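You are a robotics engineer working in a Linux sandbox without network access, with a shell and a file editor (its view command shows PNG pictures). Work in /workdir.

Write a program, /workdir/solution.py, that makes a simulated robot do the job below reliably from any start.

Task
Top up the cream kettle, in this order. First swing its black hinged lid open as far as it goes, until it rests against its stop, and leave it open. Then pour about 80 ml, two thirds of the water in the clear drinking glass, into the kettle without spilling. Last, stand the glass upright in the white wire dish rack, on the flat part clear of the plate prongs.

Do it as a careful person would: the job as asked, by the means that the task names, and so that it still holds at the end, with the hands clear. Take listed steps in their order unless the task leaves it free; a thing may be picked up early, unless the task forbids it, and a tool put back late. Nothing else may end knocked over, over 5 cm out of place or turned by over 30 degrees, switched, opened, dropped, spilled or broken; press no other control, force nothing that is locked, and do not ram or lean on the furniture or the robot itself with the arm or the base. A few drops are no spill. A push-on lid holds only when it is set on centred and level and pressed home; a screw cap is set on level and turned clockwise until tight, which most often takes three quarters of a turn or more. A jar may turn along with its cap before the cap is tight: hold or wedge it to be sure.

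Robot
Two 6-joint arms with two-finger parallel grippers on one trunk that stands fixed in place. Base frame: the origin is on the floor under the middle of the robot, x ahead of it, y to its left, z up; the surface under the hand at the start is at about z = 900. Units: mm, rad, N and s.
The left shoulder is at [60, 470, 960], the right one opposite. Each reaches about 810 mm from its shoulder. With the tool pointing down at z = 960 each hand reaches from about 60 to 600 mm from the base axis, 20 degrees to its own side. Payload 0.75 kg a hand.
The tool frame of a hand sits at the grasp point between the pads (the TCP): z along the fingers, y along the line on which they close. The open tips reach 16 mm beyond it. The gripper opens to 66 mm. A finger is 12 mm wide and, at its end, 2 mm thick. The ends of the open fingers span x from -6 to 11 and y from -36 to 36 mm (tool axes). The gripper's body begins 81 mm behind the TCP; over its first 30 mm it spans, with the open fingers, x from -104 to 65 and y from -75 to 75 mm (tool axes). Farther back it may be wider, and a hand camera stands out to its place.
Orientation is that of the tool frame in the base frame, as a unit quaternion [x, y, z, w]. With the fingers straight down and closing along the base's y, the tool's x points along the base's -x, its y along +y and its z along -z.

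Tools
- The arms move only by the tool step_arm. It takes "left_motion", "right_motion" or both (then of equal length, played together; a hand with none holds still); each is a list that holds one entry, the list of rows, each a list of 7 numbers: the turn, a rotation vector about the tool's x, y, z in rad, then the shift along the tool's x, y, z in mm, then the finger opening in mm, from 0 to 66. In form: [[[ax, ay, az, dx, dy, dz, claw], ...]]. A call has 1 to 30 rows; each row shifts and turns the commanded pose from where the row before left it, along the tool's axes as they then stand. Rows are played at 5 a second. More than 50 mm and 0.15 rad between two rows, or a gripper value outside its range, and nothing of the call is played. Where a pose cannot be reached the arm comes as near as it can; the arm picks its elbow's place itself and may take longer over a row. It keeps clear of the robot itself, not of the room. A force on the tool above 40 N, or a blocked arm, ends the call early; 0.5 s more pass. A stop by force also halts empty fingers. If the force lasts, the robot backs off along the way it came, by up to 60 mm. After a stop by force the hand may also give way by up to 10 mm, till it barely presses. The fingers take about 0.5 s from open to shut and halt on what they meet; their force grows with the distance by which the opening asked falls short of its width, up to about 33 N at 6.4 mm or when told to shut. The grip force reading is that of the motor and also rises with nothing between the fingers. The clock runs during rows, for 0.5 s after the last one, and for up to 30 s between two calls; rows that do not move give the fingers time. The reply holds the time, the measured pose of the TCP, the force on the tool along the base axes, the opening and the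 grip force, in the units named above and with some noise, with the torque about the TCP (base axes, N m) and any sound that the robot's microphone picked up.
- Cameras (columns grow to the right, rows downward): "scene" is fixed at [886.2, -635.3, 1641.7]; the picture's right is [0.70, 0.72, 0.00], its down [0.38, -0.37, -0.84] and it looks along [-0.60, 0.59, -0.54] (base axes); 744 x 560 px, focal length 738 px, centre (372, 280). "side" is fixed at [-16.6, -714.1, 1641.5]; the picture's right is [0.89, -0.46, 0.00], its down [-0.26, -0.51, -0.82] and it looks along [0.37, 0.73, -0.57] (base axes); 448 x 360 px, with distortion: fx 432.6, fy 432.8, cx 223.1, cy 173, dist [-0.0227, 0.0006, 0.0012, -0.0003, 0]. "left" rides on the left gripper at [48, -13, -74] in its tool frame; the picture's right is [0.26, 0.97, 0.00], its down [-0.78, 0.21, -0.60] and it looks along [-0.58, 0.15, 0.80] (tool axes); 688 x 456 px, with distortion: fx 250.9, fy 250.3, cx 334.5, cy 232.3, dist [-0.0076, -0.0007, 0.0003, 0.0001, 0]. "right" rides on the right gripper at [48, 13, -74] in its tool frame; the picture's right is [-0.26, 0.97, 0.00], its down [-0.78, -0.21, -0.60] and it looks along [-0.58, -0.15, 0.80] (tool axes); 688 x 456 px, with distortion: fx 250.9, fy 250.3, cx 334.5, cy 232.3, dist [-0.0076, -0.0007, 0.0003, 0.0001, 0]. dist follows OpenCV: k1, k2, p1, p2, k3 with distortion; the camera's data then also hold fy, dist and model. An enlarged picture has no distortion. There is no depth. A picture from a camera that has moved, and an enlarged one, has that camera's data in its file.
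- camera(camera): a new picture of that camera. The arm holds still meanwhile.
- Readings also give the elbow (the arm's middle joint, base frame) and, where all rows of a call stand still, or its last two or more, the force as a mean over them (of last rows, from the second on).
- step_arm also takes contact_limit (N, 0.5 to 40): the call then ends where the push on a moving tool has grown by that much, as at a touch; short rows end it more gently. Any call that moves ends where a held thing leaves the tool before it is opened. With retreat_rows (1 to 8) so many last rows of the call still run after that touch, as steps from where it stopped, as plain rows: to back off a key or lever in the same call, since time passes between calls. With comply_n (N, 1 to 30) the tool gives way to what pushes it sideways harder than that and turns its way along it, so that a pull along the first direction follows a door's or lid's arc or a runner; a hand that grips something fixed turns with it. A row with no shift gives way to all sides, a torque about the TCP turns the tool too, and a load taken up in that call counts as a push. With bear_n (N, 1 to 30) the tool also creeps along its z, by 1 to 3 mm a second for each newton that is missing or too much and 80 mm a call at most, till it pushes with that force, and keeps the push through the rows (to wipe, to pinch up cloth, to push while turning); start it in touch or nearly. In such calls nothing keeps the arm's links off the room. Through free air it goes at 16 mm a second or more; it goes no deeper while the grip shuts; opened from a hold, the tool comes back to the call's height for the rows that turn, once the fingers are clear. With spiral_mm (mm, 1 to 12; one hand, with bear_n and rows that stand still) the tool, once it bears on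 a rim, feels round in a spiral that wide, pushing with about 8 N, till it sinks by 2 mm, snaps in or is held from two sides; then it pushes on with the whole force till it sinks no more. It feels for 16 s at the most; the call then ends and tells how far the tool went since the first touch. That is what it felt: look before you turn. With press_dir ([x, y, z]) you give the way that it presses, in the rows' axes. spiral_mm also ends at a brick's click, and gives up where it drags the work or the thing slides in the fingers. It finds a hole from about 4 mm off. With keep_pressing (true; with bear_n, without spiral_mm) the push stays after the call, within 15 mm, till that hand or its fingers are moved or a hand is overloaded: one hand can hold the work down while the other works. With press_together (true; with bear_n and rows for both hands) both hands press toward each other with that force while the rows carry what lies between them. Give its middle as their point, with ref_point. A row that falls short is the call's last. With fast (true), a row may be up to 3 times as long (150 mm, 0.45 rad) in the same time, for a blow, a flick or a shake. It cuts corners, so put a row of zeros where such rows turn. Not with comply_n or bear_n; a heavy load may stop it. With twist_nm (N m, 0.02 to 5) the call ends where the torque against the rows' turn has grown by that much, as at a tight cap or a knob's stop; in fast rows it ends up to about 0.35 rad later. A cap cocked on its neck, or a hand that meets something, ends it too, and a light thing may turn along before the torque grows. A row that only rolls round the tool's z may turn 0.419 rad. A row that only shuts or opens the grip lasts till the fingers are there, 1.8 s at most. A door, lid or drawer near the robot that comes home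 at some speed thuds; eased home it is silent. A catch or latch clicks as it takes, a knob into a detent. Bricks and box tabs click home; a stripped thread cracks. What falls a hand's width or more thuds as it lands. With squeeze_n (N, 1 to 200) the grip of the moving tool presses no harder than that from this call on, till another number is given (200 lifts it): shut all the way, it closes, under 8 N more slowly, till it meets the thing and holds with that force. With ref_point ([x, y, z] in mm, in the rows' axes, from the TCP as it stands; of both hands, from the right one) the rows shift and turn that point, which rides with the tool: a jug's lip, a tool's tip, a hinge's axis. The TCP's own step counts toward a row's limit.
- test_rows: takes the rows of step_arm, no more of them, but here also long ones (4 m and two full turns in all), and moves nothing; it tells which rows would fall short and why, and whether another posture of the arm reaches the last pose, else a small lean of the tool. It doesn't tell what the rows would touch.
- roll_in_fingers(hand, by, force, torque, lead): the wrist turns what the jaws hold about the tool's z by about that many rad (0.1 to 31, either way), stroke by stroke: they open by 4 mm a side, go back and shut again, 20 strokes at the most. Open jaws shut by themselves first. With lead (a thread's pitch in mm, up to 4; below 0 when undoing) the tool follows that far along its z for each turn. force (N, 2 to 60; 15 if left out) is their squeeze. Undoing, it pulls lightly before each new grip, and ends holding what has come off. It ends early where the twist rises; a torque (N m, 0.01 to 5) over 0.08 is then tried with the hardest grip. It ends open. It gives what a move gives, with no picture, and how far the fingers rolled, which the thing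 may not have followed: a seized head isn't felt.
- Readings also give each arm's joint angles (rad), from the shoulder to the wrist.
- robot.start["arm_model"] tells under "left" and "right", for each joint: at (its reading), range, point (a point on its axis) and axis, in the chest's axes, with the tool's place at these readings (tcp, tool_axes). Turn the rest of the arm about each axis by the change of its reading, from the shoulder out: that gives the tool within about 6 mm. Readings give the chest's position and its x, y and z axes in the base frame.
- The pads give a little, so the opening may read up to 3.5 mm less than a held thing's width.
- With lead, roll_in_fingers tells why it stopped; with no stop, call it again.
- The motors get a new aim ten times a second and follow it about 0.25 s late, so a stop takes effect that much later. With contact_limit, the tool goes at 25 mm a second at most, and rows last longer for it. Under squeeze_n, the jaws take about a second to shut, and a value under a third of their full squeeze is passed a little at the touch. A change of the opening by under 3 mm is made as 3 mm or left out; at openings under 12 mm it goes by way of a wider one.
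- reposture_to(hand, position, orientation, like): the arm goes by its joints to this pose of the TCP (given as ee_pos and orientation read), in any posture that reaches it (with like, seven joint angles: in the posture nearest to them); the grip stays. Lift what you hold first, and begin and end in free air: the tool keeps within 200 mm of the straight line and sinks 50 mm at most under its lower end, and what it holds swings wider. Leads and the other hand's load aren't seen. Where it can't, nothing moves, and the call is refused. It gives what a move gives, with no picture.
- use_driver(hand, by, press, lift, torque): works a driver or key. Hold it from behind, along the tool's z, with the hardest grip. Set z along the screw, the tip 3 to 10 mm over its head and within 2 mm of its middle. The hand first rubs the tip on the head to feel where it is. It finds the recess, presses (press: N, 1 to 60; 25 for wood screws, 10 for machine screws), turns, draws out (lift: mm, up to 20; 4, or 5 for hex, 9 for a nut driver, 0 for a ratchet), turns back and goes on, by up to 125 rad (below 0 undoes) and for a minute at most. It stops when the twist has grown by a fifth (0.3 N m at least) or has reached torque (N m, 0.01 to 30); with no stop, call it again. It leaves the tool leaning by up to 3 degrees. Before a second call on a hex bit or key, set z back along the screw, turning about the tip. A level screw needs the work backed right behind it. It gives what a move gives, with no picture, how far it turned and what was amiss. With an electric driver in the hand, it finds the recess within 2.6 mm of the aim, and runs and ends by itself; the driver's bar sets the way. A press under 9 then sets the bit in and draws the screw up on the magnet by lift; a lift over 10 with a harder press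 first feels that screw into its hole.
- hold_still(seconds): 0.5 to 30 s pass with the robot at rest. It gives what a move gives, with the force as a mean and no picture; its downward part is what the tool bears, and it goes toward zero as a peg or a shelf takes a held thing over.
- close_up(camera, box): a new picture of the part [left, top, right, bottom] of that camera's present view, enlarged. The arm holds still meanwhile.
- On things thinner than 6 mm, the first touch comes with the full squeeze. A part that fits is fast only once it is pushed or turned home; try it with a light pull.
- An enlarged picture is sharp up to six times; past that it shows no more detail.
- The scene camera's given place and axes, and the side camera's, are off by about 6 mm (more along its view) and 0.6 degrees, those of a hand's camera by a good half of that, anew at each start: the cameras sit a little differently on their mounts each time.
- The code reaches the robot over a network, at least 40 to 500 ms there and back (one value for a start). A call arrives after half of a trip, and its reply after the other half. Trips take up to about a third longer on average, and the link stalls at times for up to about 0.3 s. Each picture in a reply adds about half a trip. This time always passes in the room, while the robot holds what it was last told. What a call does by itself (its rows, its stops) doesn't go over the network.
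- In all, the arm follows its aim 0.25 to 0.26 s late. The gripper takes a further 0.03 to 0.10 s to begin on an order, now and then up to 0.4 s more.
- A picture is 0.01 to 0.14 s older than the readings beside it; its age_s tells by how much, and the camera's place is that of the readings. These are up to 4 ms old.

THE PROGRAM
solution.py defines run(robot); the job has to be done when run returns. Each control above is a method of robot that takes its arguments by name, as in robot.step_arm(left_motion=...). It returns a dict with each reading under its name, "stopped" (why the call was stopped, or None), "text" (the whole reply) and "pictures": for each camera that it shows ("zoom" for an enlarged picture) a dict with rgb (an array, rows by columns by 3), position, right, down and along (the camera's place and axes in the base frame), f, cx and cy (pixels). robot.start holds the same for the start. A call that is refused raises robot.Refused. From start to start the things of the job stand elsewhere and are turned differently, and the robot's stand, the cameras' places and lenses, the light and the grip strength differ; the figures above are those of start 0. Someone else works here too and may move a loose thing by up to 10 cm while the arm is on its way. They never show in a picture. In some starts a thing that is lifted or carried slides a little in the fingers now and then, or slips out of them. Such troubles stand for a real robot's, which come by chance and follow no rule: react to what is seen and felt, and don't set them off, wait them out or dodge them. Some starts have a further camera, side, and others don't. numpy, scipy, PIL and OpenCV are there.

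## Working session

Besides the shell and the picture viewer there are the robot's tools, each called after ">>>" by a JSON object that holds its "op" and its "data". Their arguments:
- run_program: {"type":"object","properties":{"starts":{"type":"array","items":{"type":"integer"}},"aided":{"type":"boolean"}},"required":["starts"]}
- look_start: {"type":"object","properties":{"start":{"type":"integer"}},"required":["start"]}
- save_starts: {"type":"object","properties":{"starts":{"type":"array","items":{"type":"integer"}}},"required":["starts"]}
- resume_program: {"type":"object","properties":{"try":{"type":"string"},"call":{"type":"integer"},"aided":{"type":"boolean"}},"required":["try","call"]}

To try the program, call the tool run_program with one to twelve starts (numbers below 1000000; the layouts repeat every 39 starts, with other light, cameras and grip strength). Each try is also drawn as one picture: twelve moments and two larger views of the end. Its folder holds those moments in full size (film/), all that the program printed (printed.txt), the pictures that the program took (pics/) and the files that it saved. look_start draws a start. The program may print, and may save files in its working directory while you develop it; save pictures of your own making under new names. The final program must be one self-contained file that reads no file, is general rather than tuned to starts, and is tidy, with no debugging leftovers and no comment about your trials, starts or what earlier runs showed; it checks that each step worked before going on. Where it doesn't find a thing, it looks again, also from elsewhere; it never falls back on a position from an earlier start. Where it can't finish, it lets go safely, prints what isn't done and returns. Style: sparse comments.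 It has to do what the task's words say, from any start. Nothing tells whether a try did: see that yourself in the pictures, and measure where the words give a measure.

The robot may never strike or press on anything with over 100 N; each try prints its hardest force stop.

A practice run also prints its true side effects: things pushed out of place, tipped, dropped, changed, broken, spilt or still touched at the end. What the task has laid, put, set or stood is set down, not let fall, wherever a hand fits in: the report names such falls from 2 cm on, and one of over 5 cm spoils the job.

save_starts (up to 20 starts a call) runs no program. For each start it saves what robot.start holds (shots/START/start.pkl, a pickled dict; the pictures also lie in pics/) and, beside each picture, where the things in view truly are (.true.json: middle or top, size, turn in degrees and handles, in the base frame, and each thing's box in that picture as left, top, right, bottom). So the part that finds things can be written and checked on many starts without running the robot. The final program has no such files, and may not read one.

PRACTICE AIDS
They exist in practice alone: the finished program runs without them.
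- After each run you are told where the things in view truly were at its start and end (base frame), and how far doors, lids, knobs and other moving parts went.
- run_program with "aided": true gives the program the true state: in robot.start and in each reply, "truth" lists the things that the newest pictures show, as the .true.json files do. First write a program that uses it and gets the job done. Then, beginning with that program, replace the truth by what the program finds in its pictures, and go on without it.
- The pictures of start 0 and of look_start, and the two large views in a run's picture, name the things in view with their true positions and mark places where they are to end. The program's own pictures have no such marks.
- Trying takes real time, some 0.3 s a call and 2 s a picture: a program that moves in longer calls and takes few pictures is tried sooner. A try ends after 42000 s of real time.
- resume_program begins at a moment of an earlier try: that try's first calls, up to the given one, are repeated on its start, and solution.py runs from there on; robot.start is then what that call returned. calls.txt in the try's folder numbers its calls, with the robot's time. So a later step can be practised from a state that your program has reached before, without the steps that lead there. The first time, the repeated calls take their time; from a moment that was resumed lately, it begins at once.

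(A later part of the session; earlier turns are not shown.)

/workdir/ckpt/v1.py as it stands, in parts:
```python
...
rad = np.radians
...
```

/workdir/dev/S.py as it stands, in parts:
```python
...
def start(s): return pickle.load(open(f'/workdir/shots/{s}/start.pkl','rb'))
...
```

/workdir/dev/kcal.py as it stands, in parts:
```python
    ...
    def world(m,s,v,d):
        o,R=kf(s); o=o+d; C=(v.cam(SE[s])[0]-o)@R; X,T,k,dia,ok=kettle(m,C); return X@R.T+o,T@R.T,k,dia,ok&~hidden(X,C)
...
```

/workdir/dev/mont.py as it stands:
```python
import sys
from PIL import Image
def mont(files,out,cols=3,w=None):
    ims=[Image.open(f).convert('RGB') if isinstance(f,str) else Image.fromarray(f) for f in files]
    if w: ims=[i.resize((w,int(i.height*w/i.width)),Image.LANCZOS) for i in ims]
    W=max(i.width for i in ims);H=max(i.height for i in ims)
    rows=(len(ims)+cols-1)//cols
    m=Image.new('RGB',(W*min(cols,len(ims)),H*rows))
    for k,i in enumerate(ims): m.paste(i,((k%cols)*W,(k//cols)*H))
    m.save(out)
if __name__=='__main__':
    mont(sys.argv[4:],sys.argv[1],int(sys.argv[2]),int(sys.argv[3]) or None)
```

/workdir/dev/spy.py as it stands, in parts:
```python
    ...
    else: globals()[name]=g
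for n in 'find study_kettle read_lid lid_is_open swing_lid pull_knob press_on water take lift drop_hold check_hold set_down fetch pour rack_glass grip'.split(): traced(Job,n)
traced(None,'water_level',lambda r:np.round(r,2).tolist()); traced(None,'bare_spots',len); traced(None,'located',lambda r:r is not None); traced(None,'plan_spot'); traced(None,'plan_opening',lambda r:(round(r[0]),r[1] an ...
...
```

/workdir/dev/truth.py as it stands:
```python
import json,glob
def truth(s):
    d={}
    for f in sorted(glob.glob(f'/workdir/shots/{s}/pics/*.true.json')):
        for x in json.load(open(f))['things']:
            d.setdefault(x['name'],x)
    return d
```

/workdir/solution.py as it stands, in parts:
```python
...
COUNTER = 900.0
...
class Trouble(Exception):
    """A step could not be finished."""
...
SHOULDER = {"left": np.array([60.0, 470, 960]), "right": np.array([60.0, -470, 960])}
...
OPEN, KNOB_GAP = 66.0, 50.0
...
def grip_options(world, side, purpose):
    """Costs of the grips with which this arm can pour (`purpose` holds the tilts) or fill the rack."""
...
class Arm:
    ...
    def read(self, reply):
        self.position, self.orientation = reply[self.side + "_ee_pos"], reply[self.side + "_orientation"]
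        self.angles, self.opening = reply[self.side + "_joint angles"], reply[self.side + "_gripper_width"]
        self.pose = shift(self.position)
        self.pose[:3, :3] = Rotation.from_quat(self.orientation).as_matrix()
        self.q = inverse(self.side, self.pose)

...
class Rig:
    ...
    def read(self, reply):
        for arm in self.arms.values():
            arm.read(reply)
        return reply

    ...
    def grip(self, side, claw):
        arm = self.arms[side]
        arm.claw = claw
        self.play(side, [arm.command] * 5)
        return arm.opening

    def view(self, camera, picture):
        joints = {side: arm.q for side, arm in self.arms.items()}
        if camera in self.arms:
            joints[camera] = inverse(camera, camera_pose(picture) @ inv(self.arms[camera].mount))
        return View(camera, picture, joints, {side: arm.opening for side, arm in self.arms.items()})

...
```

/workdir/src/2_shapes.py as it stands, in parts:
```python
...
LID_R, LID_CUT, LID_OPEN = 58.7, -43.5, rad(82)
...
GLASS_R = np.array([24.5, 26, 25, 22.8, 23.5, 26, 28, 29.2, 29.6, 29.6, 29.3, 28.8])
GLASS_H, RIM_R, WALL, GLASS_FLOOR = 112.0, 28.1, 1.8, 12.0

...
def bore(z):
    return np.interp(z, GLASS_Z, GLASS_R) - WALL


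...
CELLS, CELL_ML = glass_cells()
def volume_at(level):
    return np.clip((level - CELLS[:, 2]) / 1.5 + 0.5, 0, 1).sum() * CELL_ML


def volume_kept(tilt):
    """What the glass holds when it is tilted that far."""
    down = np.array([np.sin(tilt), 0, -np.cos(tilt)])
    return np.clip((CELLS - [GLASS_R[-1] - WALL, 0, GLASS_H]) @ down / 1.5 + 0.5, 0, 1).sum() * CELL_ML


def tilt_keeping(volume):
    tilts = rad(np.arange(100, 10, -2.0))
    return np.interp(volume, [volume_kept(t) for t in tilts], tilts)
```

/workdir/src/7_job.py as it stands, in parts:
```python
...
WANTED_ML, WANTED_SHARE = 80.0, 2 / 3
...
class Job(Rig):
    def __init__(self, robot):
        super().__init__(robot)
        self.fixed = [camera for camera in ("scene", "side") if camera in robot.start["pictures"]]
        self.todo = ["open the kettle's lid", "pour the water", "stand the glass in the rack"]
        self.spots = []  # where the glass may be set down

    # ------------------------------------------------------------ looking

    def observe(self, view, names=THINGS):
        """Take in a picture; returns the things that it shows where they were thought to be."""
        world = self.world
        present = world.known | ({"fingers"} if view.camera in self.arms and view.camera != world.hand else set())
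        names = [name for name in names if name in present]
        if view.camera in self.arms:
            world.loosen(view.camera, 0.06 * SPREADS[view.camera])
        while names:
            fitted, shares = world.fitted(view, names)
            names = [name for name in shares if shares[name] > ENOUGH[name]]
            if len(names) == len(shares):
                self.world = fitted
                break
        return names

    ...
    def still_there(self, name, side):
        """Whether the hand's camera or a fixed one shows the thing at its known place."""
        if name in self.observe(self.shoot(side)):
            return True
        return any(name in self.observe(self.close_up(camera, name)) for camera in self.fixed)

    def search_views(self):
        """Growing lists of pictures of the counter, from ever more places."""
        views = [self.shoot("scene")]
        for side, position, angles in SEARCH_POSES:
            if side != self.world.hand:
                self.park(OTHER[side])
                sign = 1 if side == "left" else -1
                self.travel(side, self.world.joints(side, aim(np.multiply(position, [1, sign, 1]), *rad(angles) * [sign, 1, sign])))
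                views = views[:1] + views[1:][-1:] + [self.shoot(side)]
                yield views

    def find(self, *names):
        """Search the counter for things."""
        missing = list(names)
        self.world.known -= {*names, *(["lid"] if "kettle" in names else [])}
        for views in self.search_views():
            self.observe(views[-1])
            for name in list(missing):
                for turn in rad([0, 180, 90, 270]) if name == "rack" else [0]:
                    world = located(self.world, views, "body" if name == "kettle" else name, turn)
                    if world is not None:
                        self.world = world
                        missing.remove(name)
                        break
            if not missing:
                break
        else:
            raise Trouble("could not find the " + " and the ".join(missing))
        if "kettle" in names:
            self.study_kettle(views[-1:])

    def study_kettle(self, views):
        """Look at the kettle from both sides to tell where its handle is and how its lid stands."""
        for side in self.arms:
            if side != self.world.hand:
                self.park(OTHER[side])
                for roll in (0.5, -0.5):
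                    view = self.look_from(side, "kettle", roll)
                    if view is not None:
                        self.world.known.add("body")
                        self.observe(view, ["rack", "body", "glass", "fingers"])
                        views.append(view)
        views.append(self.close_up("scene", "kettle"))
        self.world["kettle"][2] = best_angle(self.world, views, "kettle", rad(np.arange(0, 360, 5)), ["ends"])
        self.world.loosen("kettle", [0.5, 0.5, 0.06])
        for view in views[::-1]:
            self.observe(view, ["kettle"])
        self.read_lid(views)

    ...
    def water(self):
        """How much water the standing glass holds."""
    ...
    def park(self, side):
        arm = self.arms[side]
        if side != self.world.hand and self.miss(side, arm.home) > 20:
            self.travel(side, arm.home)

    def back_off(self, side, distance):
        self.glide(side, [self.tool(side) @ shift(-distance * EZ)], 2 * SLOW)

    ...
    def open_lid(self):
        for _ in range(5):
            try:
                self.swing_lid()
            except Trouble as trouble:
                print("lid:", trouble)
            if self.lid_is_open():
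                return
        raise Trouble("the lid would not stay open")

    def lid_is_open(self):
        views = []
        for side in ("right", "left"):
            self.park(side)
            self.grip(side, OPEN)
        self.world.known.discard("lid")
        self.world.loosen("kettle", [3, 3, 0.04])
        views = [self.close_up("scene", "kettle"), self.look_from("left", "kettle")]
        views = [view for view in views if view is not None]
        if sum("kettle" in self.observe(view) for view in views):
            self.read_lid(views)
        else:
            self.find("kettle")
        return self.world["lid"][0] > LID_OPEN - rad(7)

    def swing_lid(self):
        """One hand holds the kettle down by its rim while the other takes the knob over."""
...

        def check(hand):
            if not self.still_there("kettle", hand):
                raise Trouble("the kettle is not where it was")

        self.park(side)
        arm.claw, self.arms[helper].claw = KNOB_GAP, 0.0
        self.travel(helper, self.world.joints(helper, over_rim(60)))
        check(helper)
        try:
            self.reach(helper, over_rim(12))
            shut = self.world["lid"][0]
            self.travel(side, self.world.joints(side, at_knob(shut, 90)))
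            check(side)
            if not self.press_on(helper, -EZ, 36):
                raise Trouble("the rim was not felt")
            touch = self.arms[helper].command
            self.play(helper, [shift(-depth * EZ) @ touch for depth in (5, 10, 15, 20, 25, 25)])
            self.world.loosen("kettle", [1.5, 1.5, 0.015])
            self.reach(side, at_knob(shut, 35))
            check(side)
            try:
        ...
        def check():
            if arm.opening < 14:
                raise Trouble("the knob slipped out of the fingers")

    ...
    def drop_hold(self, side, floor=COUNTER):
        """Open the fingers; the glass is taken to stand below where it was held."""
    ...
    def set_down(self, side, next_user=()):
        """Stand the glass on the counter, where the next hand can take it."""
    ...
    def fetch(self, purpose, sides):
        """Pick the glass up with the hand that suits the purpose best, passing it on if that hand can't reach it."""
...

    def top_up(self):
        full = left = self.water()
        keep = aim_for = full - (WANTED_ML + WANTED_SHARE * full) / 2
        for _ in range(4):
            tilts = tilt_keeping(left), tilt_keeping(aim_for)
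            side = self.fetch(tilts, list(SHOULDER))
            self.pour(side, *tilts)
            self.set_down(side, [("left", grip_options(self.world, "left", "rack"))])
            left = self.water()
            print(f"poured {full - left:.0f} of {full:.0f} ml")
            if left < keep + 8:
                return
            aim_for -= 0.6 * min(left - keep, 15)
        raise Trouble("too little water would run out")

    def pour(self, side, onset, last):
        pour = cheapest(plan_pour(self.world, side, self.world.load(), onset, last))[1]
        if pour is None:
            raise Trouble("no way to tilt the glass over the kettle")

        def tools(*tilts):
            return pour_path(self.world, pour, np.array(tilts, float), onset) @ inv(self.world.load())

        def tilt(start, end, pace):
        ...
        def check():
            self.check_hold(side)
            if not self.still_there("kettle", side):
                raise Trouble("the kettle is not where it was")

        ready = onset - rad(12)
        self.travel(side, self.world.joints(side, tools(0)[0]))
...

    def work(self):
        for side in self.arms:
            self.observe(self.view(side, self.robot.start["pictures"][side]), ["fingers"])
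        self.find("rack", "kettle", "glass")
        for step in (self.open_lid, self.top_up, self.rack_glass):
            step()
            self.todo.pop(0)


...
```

```bash
cd /workdir; cd dev; python -c "
from S import *
for l in (73.7,40.6,75,35,36,37,38): print(l,volume_at(l))
for t in (50,54,60,70,74.5,76,78,80,82): print(t,volume_kept(rad(t)))
"; cat ../runs/011_start0/printed.txt; grep -n -E "water|pour|check_hold" ../runs/011_start0/log.txt | cut -c1-220
```

```text
73.7 118.55520000000003
40.6 44.4654
75 121.7025
35 34.6275
36 36.274499999999996
37 38.01149999999999
38 39.7665
50 133.49813347582915
54 122.41385033380584
60 103.09315905437187
70 60.35546653391505
74.5 40.745751811691946
76 34.623875059868794
78 26.86824398624126
80 19.730483198284272
82 13.303514372944715
poured 73 of 121 ml
49:[ 73  171] water_level -> [75.0, 0.8] cpu 0
50:[ 73  171] water_level -> [74.5, 0.81] cpu 0
51:[ 73  171] water -> 121.10 cpu 1 K [-4. -1.] 0 lid 81.90 82 G [-5.5 -0.3] [456.0, 257.0, 956.0] 0
67:[ 94  221]   see 27 left check_hold kettle 0.40 lid 0.19! held 0.41
68:[ 95  221]   see 28 scene* check_hold held 0.62
69:[ 95  221] check_hold left -> None cpu 1 K [-3. -1.] 0 lid 81.90 82 H [-5.2 -2.4 -1. ] tilt 0 0.10 [-0.2 -0.2] [ 0.2  0.2 -1.9]
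71:[ 98  228]   see 30 left check_hold kettle 0.57 lid 0.39! held 0.49
72:[ 99  228]   see 31 scene* check_hold held 0.64
73:[ 99  228] check_hold left -> None cpu 1 K [-3. -1.] 0 lid 81.90 82 H [-5.8 -0.3 -2.2] tilt 42 43.10 [-0.3  0.9] [-1.3 -0.  -2.5]
75:[104  243]   see 33 left check_hold kettle 0.51 lid 0.59 held 0.55
76:[105  243]   see 34 scene* check_hold held 0.62
77:[105  243] check_hold left -> None cpu 1 K [-3. -1.] 0 lid 81.90 82 H [-5.5  0.4 -1.6] tilt 71 72.00 [-0.5  0.7] [-1.6 -0.1 -2.7]
78:[112  262] pour left 0.95 1.30 -> None cpu 4 K [-3. -1.] 0 lid 81.90 82 H [-4.6  1.  -1.3] tilt 1 0.40 [-0.5  0.7] [-1.6 -0.1 -2.7]
81:[116  283]   see 35 left check_hold rack 0.32! held 0.40
82:[117  283]   see 36 scene* check_hold held 0.69
83:[117  283] check_hold left -> None cpu 1 K [-3. -1.] 0 lid 81.90 82 H [-6.6 -1.6 -1.4] tilt 1 0.50 [-0.9  0.3] [-3.4  0.2 -2.2]
84:[119  288]   see 37 left check_hold rack 0.34! held 0.38
85:[120  288]   see 38 scene* check_hold held 0.66
86:[120  288] check_hold left -> None cpu 1 K [-3. -1.] 0 lid 81.90 82 H [-6.3 -1.7 -1.1] tilt 1 0.20 [-0.8  0.5] [-3.9  0.3 -2.5]
95:[134  311] water_level -> [42.25, 0.89] cpu 0
96:[134  311] water_level -> [42.5, 0.75] cpu 0
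97:[134  311] water -> 47.78 cpu 1 K [-4. -1.] 0 lid 81.90 82 G [-6.6 -0.8] [460.0, 258.0, 956.0] 0
110:[152  350]   see 49 left check_hold rack 0.44 held 0.73
111:[153  350]   see 50 scene* check_hold held 0.64
112:[153  350] check_hold left -> None cpu 0 K [-4. -1.] 0 lid 81.90 82 H [-5.4 -1.   0. ] tilt 15 15.30 [ 0.8 -0.2] [ 1.1 -0.2 -1.2]
113:[155  357]   see 51 left check_hold rack 0.41 held 0.44
114:[156  357]   see 52 scene* check_hold held 0.66
115:[156  357] check_hold left -> None cpu 0 K [-4. -1.] 0 lid 81.90 82 H [-4.5 -0.1 -0.7] tilt 1 0.40 [1.  0.4] [ 0.4 -0.2 -1.6]
```

```bash
cd /workdir && python - <<'E'
import re
def sub(f,a,b):
    s=open(f).read(); assert s.count(a)==1,(f,a,s.count(a)); open(f,'w').write(s.replace(a,b))
sub('src/2_shapes.py','''    """What the glass holds when it is tilted that far."""
    down = np.array([np.sin(tilt), 0, -np.cos(tilt)])
    return np.clip((CELLS - [GLASS_R[-1] - WALL, 0, GLASS_H]) @ down / 1.5 + 0.5, 0, 1).sum() * CELL_ML''','''    """What the glass holds when it is tilted that far; the flow dies away with the water a little above the lip."""
    depth = (CELLS - [bore(GLASS_H), 0, GLASS_H]) @ [np.sin(tilt), 0, -np.cos(tilt)] + LIP_HEAD
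    return np.clip(depth / 1.5 + 0.5, 0, 1).sum() * CELL_ML''')
sub('src/2_shapes.py','GLASS_H, RIM_R, WALL, GLASS_FLOOR = 112.0, 28.1, 1.8, 12.0','GLASS_H, RIM_R, WALL, GLASS_FLOOR, LIP_HEAD = 112.0, 28.1, 1.8, 12.0, 1.8')
J='src/7_job.py'
sub(J,'''        present = world.known | ({"fingers"} if view.camera in self.arms and view.camera != world.hand else set())
''','''        present = world.known | {"body"} | ({"fingers"} if view.camera in self.arms and view.camera != world.hand else set())
''')
sub(J,'''                        self.world.known.add("body")
''','')
sub(J,'''        self.world.known -= {*names, *(["lid"] if "kettle" in names else [])}
''','''        self.world.known -= {*names, *(["lid"] if "kettle" in names else [])}
        if "glass" in names:
            self.world.floor = COUNTER
''')
sub(J,'''    def search_views(self):''','''    def check_kettle(self, side):
        if not self.still_there("kettle", side):
            self.doubts.add("kettle")
            raise Trouble("the kettle is not where it was")

    def search_views(self):''')
sub(J,'''        self.spots = []  # where the glass may be set down
''','''        self.spots = []  # where the glass may be set down
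        self.doubts = set()  # what has to be searched for before the job goes on
        self.full = None  # the water in the glass before any was poured
''')
sub(J,'''        if "kettle" in names:
            self.study_kettle(views[-1:])
''','''        if "kettle" in names:
            self.study_kettle(views[-1:])
        self.doubts -= set(names)
''')
sub(J,'''        for _ in range(5):
            try:
                self.swing_lid()
            except Trouble as trouble:
                print("lid:", trouble)
            if self.lid_is_open():
                return
        raise Trouble("the lid would not stay open")

    def lid_is_open(self):
        views = []
        for side in ("right", "left"):
            self.park(side)
            self.grip(side, OPEN)
        self.world.known.discard("lid")
''','''        if not self.lid_is_open():
            self.doubts.add("lid")
            self.swing_lid()
            self.review_lid()
            if not self.lid_is_open():
                raise Trouble("the lid did not stay open")

    def lid_is_open(self):
        return self.world["lid"][0] > LID_OPEN - rad(7)

    def review_lid(self):
        for side in ("right", "left"):
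            self.park(side)
            self.grip(side, OPEN)
        self.world.known.discard("lid")
''')
sub(J,'''            self.find("kettle")
        return self.world["lid"][0] > LID_OPEN - rad(7)
''','''            self.find("kettle")
        self.doubts -= {"kettle", "lid"}
''')
sub(J,'''        def check(hand):
            if not self.still_there("kettle", hand):
                raise Trouble("the kettle is not where it was")

''','')
sub(J,'check(helper)','self.check_kettle(helper)')
s=open(J).read().replace('            check(side)','            self.check_kettle(side)'); open(J,'w').write(s)
sub(J,'''            if not self.still_there("kettle", side):
                raise Trouble("the kettle is not where it was")

        ready''','''            self.check_kettle(side)

        ready''')
s=open(J).read()
a=s.index('    def top_up(self):'); b=s.index('    def pour(self')
s=s[:a]+'''    def top_up(self):
        self.open_lid()
        left = self.water()
        self.full = self.full or left
        keep = aim_for = self.full - (WANTED_ML + WANTED_SHARE * self.full) / 2
        for _ in range(3):
            if left < keep + 8:
                break
            tilts = tilt_keeping(left) - rad(2), tilt_keeping(aim_for)
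            side = self.fetch(tilts, list(SHOULDER))
            self.pour(side, *tilts)
            self.set_down(side, [("left", grip_options(self.world, "left", "rack"))])
            left = self.water()
            aim_for -= 0.6 * min(left - keep, 15)
        print(f"Poured {self.full - left:.0f} of {self.full:.0f} ml.")
        if left >= keep + 8:
            raise Trouble("too little water ran out")

'''+s[b:]
a=s.index('    def work(self):')
s=s[:a]+'''    # ------------------------------------------------------------ the whole job

    def survey(self):
        for side in self.arms:
            self.observe(self.view(side, self.robot.start["pictures"][side]), ["fingers"])
        self.find("rack", "kettle", "glass")

    def regroup(self):
        """After a mishap: see where things are, stand the glass down if it is still held, and clear the hands."""
        side = self.world.hand
        if side is not None and self.grip(side, 0.0) < 45:
            self.drop_hold(side)
            self.back_off(side, 60)
            self.park(side)
        if "kettle" in self.doubts:
            self.find("kettle")
        if self.world.hand is not None:
            self.set_down(side)
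        if "lid" in self.doubts:
            self.review_lid()
        for side in self.arms:
            self.park(side)

    def persist(self, step, tries=5):
        """Repeat a step until it has worked; returns whether it did."""
        for attempt in range(tries):
            try:
                if attempt:
                    self.regroup()
                step()
                return True
            except (Trouble, self.robot.Refused) as trouble:
                print("Setback:", trouble)
        return False


def run(robot):
    job = Job(robot)
    steps = [("find the kettle, the glass and the rack", job.survey), ("open the kettle's lid", job.open_lid),
             ("pour the water", job.top_up), ("stand the glass in the rack", job.rack_glass)]
    while steps and job.persist(steps[0][1]):
        steps.pop(0)
    if steps:
        job.doubts.clear()
        job.persist(job.regroup, 2)
        print("Not done:", "; ".join(name for name, _ in steps))
'''
s=s.replace('''        self.todo = ["open the kettle's lid", "pour the water", "stand the glass in the rack"]
''','')
open(J,'w').write(s)
sub('dev/spy.py',"lid_is_open swing_lid","review_lid regroup swing_lid")
E
cat src/*.py dev/spy.py > solution.py; python -c "import ast;ast.parse(open('solution.py').read())"
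```

```text
(no output)
```

>>> {"op": "run_program", "data": {"starts": [1,2,3,4,5,6], "aided": true}}

```text
start 1: the program ran to its end; ended at 116 s after 37 calls; force stops 0; side effects: kettle lid was not taken as far as it goes; picture: runs/013_start1/film.png
truly, at the start (base frame, mm): kettle lid middle [411.0, 17.0, 1099.0], turned to -0.0 degrees (shut 0.0, open 82.0); drinking glass middle [415.0, 157.0, 956.0], turned 78.0 degrees; kettle middle [410.0, -11.0, 998.0], turned -90.0 degrees; sponge middle [450.0, 605.0, 916.0]; dishwasher tablet middle [570.0, -470.0, 911.0], turned -83.0 degrees; dishwasher tablet middle [567.0, -432.0, 911.0], turned -86.0 degrees; tablet dish middle [570.0, -470.0, 917.0], turned -86.0 degrees; dishwasher tablet middle [573.0, -508.0, 911.0], turned -80.0 degrees; mug middle [565.0, -325.0, 947.0], turned -130.0 degrees; steel scourer middle [563.0, 606.0, 915.0]; dishwasher program dial middle [255.0, 340.0, 777.0], turned to 0.0 degrees (shut 0.0, open 240.0); washing-up liquid middle [665.0, 605.0, 1012.0], turned -15.0 degrees; carrot end middle [615.0, -665.0, 914.0], turned -80.0 degrees; carrot end middle [595.0, -700.0, 918.0], turned 50.0 degrees; teaspoon middle [665.0, -510.0, 907.0], turned -82.0 degrees
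truly, at the end (base frame, mm): kettle lid middle [411.0, 17.0, 1099.0], turned to -0.0 degrees (shut 0.0, open 82.0); drinking glass middle [415.0, 157.0, 956.0], turned 78.0 degrees; kettle middle [410.0, -11.0, 998.0], turned -90.0 degrees; rack top [595.0, 310.0, 928.0], turned -90.0 degrees; sponge middle [450.0, 605.0, 916.0]; dishwasher tablet middle [570.0, -470.0, 911.0], turned -83.0 degrees; dishwasher tablet middle [567.0, -432.0, 911.0], turned -86.0 degrees; tablet dish middle [570.0, -470.0, 917.0], turned -86.0 degrees; dishwasher tablet middle [573.0, -508.0, 911.0], turned -80.0 degrees; mug middle [565.0, -325.0, 947.0], turned -130.0 degrees; steel scourer middle [563.0, 606.0, 915.0]; dishwasher program dial middle [255.0, 340.0, 777.0], turned to 0.0 degrees (shut 0.0, open 240.0); washing-up liquid middle [665.0, 605.0, 1012.0], turned -15.0 degrees; carrot end middle [615.0, -665.0, 914.0], turned -80.0 degrees; carrot end middle [595.0, -700.0, 918.0], turned 50.0 degrees; teaspoon middle [665.0, -510.0, 907.0], turned -82.0 degrees
truly, parts that move: kettle lid turns from 0 (shut) to 82 (open) degrees: -0 at the start, -0 to -0 on the way, -0 at the end; dishwasher program dial turns from 0 (shut) to 240 (open) degrees: 0 at the start, 0 to 0 on the way, 0 at the end; kettle switch turns from 0 (shut) to 14 (open) degrees: -0 at the start, -0 to -0 on the way, -0 at the end
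Setback: no free way for the left arm
Setback: no free way for the left arm
Setback: no free way for the left arm
Setback: no free way for the left arm
Setback: no free way for the left arm
Not done: find the kettle, the glass and the rack; open the kettle's lid; pour the water; stand the glass in the rack

start 2: the program ran to its end; ended at 330 s after 165 calls; force stops 0; side effects: spilled 7 ml or g; something was spilt; picture: runs/013_start2/film.png
truly, at the start (base frame, mm): kettle lid middle [349.0, -18.0, 1099.0], turned to -0.0 degrees (shut 0.0, open 82.0); drinking glass middle [327.0, 255.0, 956.0], turned -120.0 degrees; kettle middle [357.0, -45.0, 998.0], turned -72.0 degrees; rack top [595.0, 260.0, 928.0], turned -90.0 degrees; sponge middle [450.0, 555.0, 916.0]; mug middle [565.0, -375.0, 947.0], turned -130.0 degrees; dishwasher tablet middle [567.0, -482.0, 911.0], turned -86.0 degrees; steel scourer middle [563.0, 556.0, 915.0]; dishwasher tablet middle [570.0, -520.0, 911.0], turned -83.0 degrees; tablet dish middle [570.0, -520.0, 917.0], turned -86.0 degrees; dishwasher tablet middle [573.0, -558.0, 911.0], turned -80.0 degrees; washing-up liquid middle [665.0, 555.0, 1012.0], turned -15.0 degrees; dishwasher program dial middle [255.0, 290.0, 777.0], turned to 0.0 degrees (shut 0.0, open 240.0); kettle switch middle [272.0, -97.0, 922.0], turned to -0.0 degrees (shut 0.0, open 14.0)
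truly, at the end (base frame, mm): kettle lid middle [363.0, -65.0, 1156.0], turned to 81.9 degrees (shut 0.0, open 82.0); drinking glass middle [618.0, 267.0, 984.0], turned -153.0 degrees; kettle middle [356.0, -45.0, 998.0], turned -73.0 degrees; rack top [595.0, 260.0, 928.0], turned -90.0 degrees; sponge middle [450.0, 555.0, 916.0]; steel scourer middle [563.0, 556.0, 915.0]; mug middle [565.0, -375.0, 947.0], turned -130.0 degrees; dishwasher tablet middle [567.0, -482.0, 911.0], turned -86.0 degrees; dishwasher tablet middle [570.0, -520.0, 911.0], turned -83.0 degrees; tablet dish middle [570.0, -520.0, 917.0], turned -86.0 degrees; dishwasher tablet middle [573.0, -558.0, 911.0], turned -80.0 degrees; washing-up liquid middle [665.0, 555.0, 1012.0], turned -15.0 degrees; dishwasher program dial middle [255.0, 290.0, 777.0], turned to 0.0 degrees (shut 0.0, open 240.0); kettle switch middle [270.0, -95.0, 922.0], turned to 0.0 degrees (shut 0.0, open 14.0)
truly, parts that move: kettle lid turns from 0 (shut) to 82 (open) degrees: -0 at the start, -0 to 82 on the way, 81.9 at the end; dishwasher program dial turns from 0 (shut) to 240 (open) degrees: 0 at the start, 0 to 0 on the way, 0 at the end; kettle switch turns from 0 (shut) to 14 (open) degrees: -0 at the start, -0 to -0 on the way, 0 at the end; top kitchen unit drawer slides from 0 (shut) to 460 (open) mm: 0 at the start, 0 to 0 on the way, 0 at the end; dishwasher power button slides from 0 (shut) to 2 (open) mm: -0 at the start, -0 to -0 on the way, -0 at the end
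Poured 83 of 120 ml.

start 3: the program ran to its end; ended at 428 s after 220 calls; force stops 1, the hardest at 40 N; side effects: spilled 36 ml or g; something was spilt; picture: runs/013_start3/film.png
truly, at the start (base frame, mm): kettle lid middle [362.0, -107.0, 1099.0], turned to -0.0 degrees (shut 0.0, open 82.0); drinking glass middle [410.0, 198.0, 956.0], turned 101.0 degrees; kettle middle [334.0, -101.0, 998.0], turned 169.0 degrees; rack top [595.0, 310.0, 928.0], turned -90.0 degrees; sponge middle [450.0, 605.0, 916.0]; dishwasher tablet middle [567.0, -432.0, 911.0], turned -86.0 degrees; dishwasher tablet middle [570.0, -470.0, 911.0], turned -83.0 degrees; tablet dish middle [570.0, -470.0, 917.0], turned -86.0 degrees; dishwasher tablet middle [573.0, -508.0, 911.0], turned -80.0 degrees; mug middle [565.0, -325.0, 947.0], turned -130.0 degrees; steel scourer middle [563.0, 606.0, 915.0]; washing-up liquid middle [665.0, 605.0, 1012.0], turned -15.0 degrees; carrot end middle [615.0, -665.0, 914.0], turned -80.0 degrees; carrot end middle [595.0, -700.0, 918.0], turned 50.0 degrees
truly, at the end (base frame, mm): kettle lid middle [311.0, -92.0, 1156.0], turned to 81.8 degrees (shut 0.0, open 82.0); drinking glass middle [621.0, 429.0, 984.0], turned 168.0 degrees; kettle middle [332.0, -95.0, 998.0], turned 170.0 degrees; rack top [595.0, 310.0, 928.0], turned -90.0 degrees; sponge middle [450.0, 605.0, 916.0]; dishwasher tablet middle [567.0, -432.0, 911.0], turned -86.0 degrees; dishwasher tablet middle [570.0, -470.0, 911.0], turned -83.0 degrees; tablet dish middle [570.0, -470.0, 917.0], turned -86.0 degrees; dishwasher tablet middle [573.0, -508.0, 911.0], turned -80.0 degrees; steel scourer middle [563.0, 606.0, 915.0];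 mug middle [565.0, -325.0, 947.0], turned -130.0 degrees; washing-up liquid middle [665.0, 605.0, 1012.0], turned -15.0 degrees; carrot end middle [615.0, -665.0, 914.0], turned -80.0 degrees
truly, parts that move: kettle lid turns from 0 (shut) to 82 (open) degrees: -0 at the start, -0 to 82 on the way, 81.8 at the end; kettle switch turns from 0 (shut) to 14 (open) degrees: -0 at the start, -0 to -0 on the way, 0 at the end; dishwasher program dial turns from 0 (shut) to 240 (open) degrees: 0 at the start, 0 to 0 on the way, 0 at the end; soap pump slides from 0 (shut) to 13 (open) mm: -0 at the start, -0 to -0 on the way, -0 at the end
Setback: the right arm did not get where it was sent
Poured 84 of 121 ml.

start 4: the program ran to its end; ended at 532 s after 291 calls; force stops 0; side effects: none; picture: runs/013_start4/film.png
truly, at the start (base frame, mm): kettle lid middle [366.0, -123.0, 1099.0], turned to -0.0 degrees (shut 0.0, open 82.0); drinking glass middle [322.0, 139.0, 956.0], turned 12.0 degrees; kettle middle [349.0, -101.0, 998.0], turned 129.0 degrees; rack top [595.0, 210.0, 928.0], turned -90.0 degrees; sponge middle [450.0, 505.0, 916.0]; mug middle [565.0, -425.0, 947.0], turned -130.0 degrees; steel scourer middle [563.0, 506.0, 915.0]; dishwasher tablet middle [567.0, -532.0, 911.0], turned -86.0 degrees; dishwasher tablet middle [570.0, -570.0, 911.0], turned -83.0 degrees; tablet dish middle [570.0, -570.0, 917.0], turned -86.0 degrees; dishwasher tablet middle [573.0, -608.0, 911.0], turned -80.0 degrees; washing-up liquid middle [665.0, 505.0, 1012.0], turned -15.0 degrees; dishwasher power button middle [264.0, 300.0, 771.0], slid to -0.0 (shut 0.0, open 2.0); top kitchen unit drawer middle [484.0, -353.0, 772.0],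 slid to 0.0 (shut 0.0, open 460.0); dishwasher program dial middle [255.0, 240.0, 777.0], turned to 0.0 degrees (shut 0.0, open 240.0)
truly, at the end (base frame, mm): kettle lid middle [378.0, -151.0, 1156.0], turned to 81.9 degrees (shut 0.0, open 82.0); drinking glass middle [318.0, 137.0, 956.0], turned 13.0 degrees; kettle middle [392.0, -168.0, 998.0], turned 128.0 degrees; rack top [595.0, 210.0, 928.0], turned -90.0 degrees; sponge middle [450.0, 505.0, 916.0]; mug middle [565.0, -425.0, 947.0], turned -130.0 degrees; steel scourer middle [563.0, 506.0, 915.0]; dishwasher tablet middle [567.0, -532.0, 911.0], turned -86.0 degrees; dishwasher tablet middle [570.0, -570.0, 911.0], turned -83.0 degrees; tablet dish middle [570.0, -570.0, 917.0], turned -86.0 degrees; dishwasher tablet middle [573.0, -608.0, 911.0], turned -80.0 degrees; washing-up liquid middle [665.0, 505.0, 1012.0], turned -15.0 degrees; dishwasher power button middle [264.0, 300.0, 771.0], slid to -0.0 (shut 0.0, open 2.0); top kitchen unit drawer middle [484.0, -353.0, 772.0], slid to 0.0 (shut 0.0, open 460.0)
truly, parts that move: kettle lid turns from 0 (shut) to 82 (open) degrees: -0 at the start, -0 to 82 on the way, 81.9 at the end; dishwasher power button slides from 0 (shut) to 2 (open) mm: -0 at the start, -0 to -0 on the way, -0 at the end; top kitchen unit drawer slides from 0 (shut) to 460 (open) mm: 0 at the start, 0 to 0 on the way, 0 at the end; dishwasher program dial turns from 0 (shut) to 240 (open) degrees: 0 at the start, 0 to 0 on the way, 0 at the end; kettle switch turns from 0 (shut) to 14 (open) degrees: -0 at the start, -0 to -0 on the way, 0 at the end
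Setback: no free way for the right arm
Setback: no free way for the right arm
Setback: no free way for the right arm
Setback: no free way for the right arm
Setback: no free way for the right arm
Not done: pour the water; stand the glass in the rack

start 5: the program ran to its end; ended at 348 s after 166 calls; force stops 0; side effects: spilled 6 ml or g; something was spilt; picture: runs/013_start5/film.png
truly, at the start (base frame, mm): kettle lid middle [369.0, 9.0, 1099.0], turned to -0.0 degrees (shut 0.0, open 82.0); drinking glass middle [369.0, 242.0, 956.0], turned 150.0 degrees; kettle middle [350.0, -11.0, 998.0], turned -132.0 degrees; rack top [595.0, 360.0, 928.0], turned -90.0 degrees; sponge middle [450.0, 655.0, 916.0]; dishwasher tablet middle [573.0, -458.0, 911.0], turned -80.0 degrees; dishwasher tablet middle [570.0, -420.0, 911.0], turned -83.0 degrees; tablet dish middle [570.0, -420.0, 917.0], turned -86.0 degrees; dishwasher tablet middle [567.0, -382.0, 911.0], turned -86.0 degrees; dishwasher program dial middle [255.0, 390.0, 777.0], turned to 0.0 degrees (shut 0.0, open 240.0); steel scourer middle [563.0, 656.0, 915.0]; mug middle [565.0, -275.0, 947.0], turned -130.0 degrees; carrot end middle [595.0, -650.0, 918.0], turned 50.0 degrees; carrot end middle [615.0, -615.0, 914.0], turned -80.0 degrees; side plate middle [615.0, -640.0, 910.0], turned -90.0 degrees; washing-up liquid middle [665.0, 655.0, 1012.0], turned -15.0 degrees
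truly, at the end (base frame, mm): kettle lid middle [331.0, -33.0, 1156.0], turned to 81.9 degrees (shut 0.0, open 82.0); drinking glass middle [621.0, 490.0, 984.0], turned -130.0 degrees; kettle middle [345.0, -16.0, 998.0], turned -132.0 degrees; rack top [595.0, 360.0, 928.0], turned -90.0 degrees; sponge middle [450.0, 655.0, 916.0]; dishwasher tablet middle [573.0, -458.0, 911.0], turned -80.0 degrees; dishwasher tablet middle [570.0, -420.0, 911.0], turned -83.0 degrees; tablet dish middle [570.0, -420.0, 917.0], turned -86.0 degrees; dishwasher tablet middle [567.0, -382.0, 911.0], turned -86.0 degrees; dishwasher program dial middle [255.0, 390.0, 777.0], turned to 0.0 degrees (shut 0.0, open 240.0); steel scourer middle [563.0, 656.0, 915.0]; mug middle [565.0, -275.0, 947.0], turned -130.0 degrees; carrot end middle [595.0, -650.0, 918.0], turned 50.0 degrees; carrot end middle [615.0, -615.0, 914.0], turned -80.0 degrees; side plate middle [615.0, -640.0, 910.0], turned -90.0 degrees; washing-up liquid middle [665.0, 655.0, 1012.0], turned -15.0 degrees
truly, parts that move: kettle lid turns from 0 (shut) to 82 (open) degrees: -0 at the start, -0 to 82 on the way, 81.9 at the end; dishwasher program dial turns from 0 (shut) to 240 (open) degrees: 0 at the start, 0 to 0 on the way, 0 at the end; kettle switch turns from 0 (shut) to 14 (open) degrees: -0 at the start, -0 to -0 on the way, 0 at the end; top kitchen unit drawer slides from 0 (shut) to 460 (open) mm: 0 at the start, 0 to 0 on the way, 0 at the end; soap pump slides from 0 (shut) to 13 (open) mm: -0 at the start, -0 to -0 on the way, -0 at the end
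Poured 85 of 120 ml.

start 6: the program ran to its end; ended at 306 s after 151 calls; force stops 1, the hardest at 40 N; side effects: spilled 11 ml or g; spare glass is still touched; something was spilt; picture: runs/013_start6/film.png
truly, at the start (base frame, mm): kettle lid middle [360.0, -27.0, 1099.0], turned to -0.0 degrees (shut 0.0, open 82.0); drinking glass middle [299.0, 315.0, 956.0], turned -12.0 degrees; kettle middle [357.0, 1.0, 998.0], turned 98.0 degrees; rack top [595.0, 310.0, 928.0], turned -90.0 degrees; sponge middle [450.0, 605.0, 916.0]; dishwasher tablet middle [567.0, -432.0, 911.0], turned -86.0 degrees; dishwasher tablet middle [570.0, -470.0, 911.0], turned -83.0 degrees; tablet dish middle [570.0, -470.0, 917.0], turned -86.0 degrees; dishwasher tablet middle [573.0, -508.0, 911.0], turned -80.0 degrees; mug middle [565.0, -325.0, 947.0], turned -130.0 degrees; steel scourer middle [563.0, 606.0, 915.0]; dishwasher program dial middle [255.0, 340.0, 777.0], turned to 0.0 degrees (shut 0.0, open 240.0); washing-up liquid middle [665.0, 605.0, 1012.0], turned -15.0 degrees; carrot end middle [615.0, -665.0, 914.0], turned -80.0 degrees; carrot end middle [595.0, -700.0, 918.0], turned 50.0 degrees
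truly, at the end (base frame, mm): kettle lid middle [345.0, 26.0, 1156.0], turned to 81.8 degrees (shut 0.0, open 82.0); drinking glass middle [283.0, -132.0, 1122.0], turned -67.0 degrees; kettle middle [349.0, 5.0, 998.0], turned 100.0 degrees; rack top [595.0, 310.0, 928.0], turned -90.0 degrees; kettle switch middle [440.0, 45.0, 922.0], turned to 0.0 degrees (shut 0.0, open 14.0); dishwasher tablet middle [567.0, -432.0, 911.0], turned -86.0 degrees; dishwasher tablet middle [570.0, -470.0, 911.0], turned -83.0 degrees; tablet dish middle [570.0, -470.0, 917.0], turned -86.0 degrees; dishwasher tablet middle [573.0, -508.0, 911.0], turned -80.0 degrees; mug middle [565.0, -325.0, 947.0], turned -130.0 degrees; dinner plate middle [642.0, -130.0, 912.0], turned -90.0 degrees; top kitchen unit drawer middle [484.0, -253.0, 772.0], slid to 0.0 (shut 0.0, open 460.0); carrot end middle [615.0, -665.0, 914.0], turned -80.0 degrees; carrot end middle [595.0, -700.0, 918.0], turned 50.0 degrees
truly, parts that move: kettle lid turns from 0 (shut) to 82 (open) degrees: -0 at the start, -0 to 82 on the way, 81.8 at the end; dishwasher program dial turns from 0 (shut) to 240 (open) degrees: 0 at the start, 0 to 0 on the way, 0 at the end; kettle switch turns from 0 (shut) to 14 (open) degrees: -0 at the start, -0 to -0 on the way, 0 at the end; top kitchen unit drawer slides from 0 (shut) to 460 (open) mm: 0 at the start, 0 to 0 on the way, 0 at the end; dishwasher start button slides from 0 (shut) to 2 (open) mm: -0 at the start, -0 to -0 on the way, -0 at the end
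Setback: the right arm did not get where it was sent
Setback: no free way for the left arm
Setback: no free way for the left arm
Setback: no free way for the left arm
Setback: no free way for the left arm
Setback: no free way for the left arm
Setback: no free way for the left arm
Setback: no free way for the left arm
Not done: pour the water; stand the glass in the rack
```

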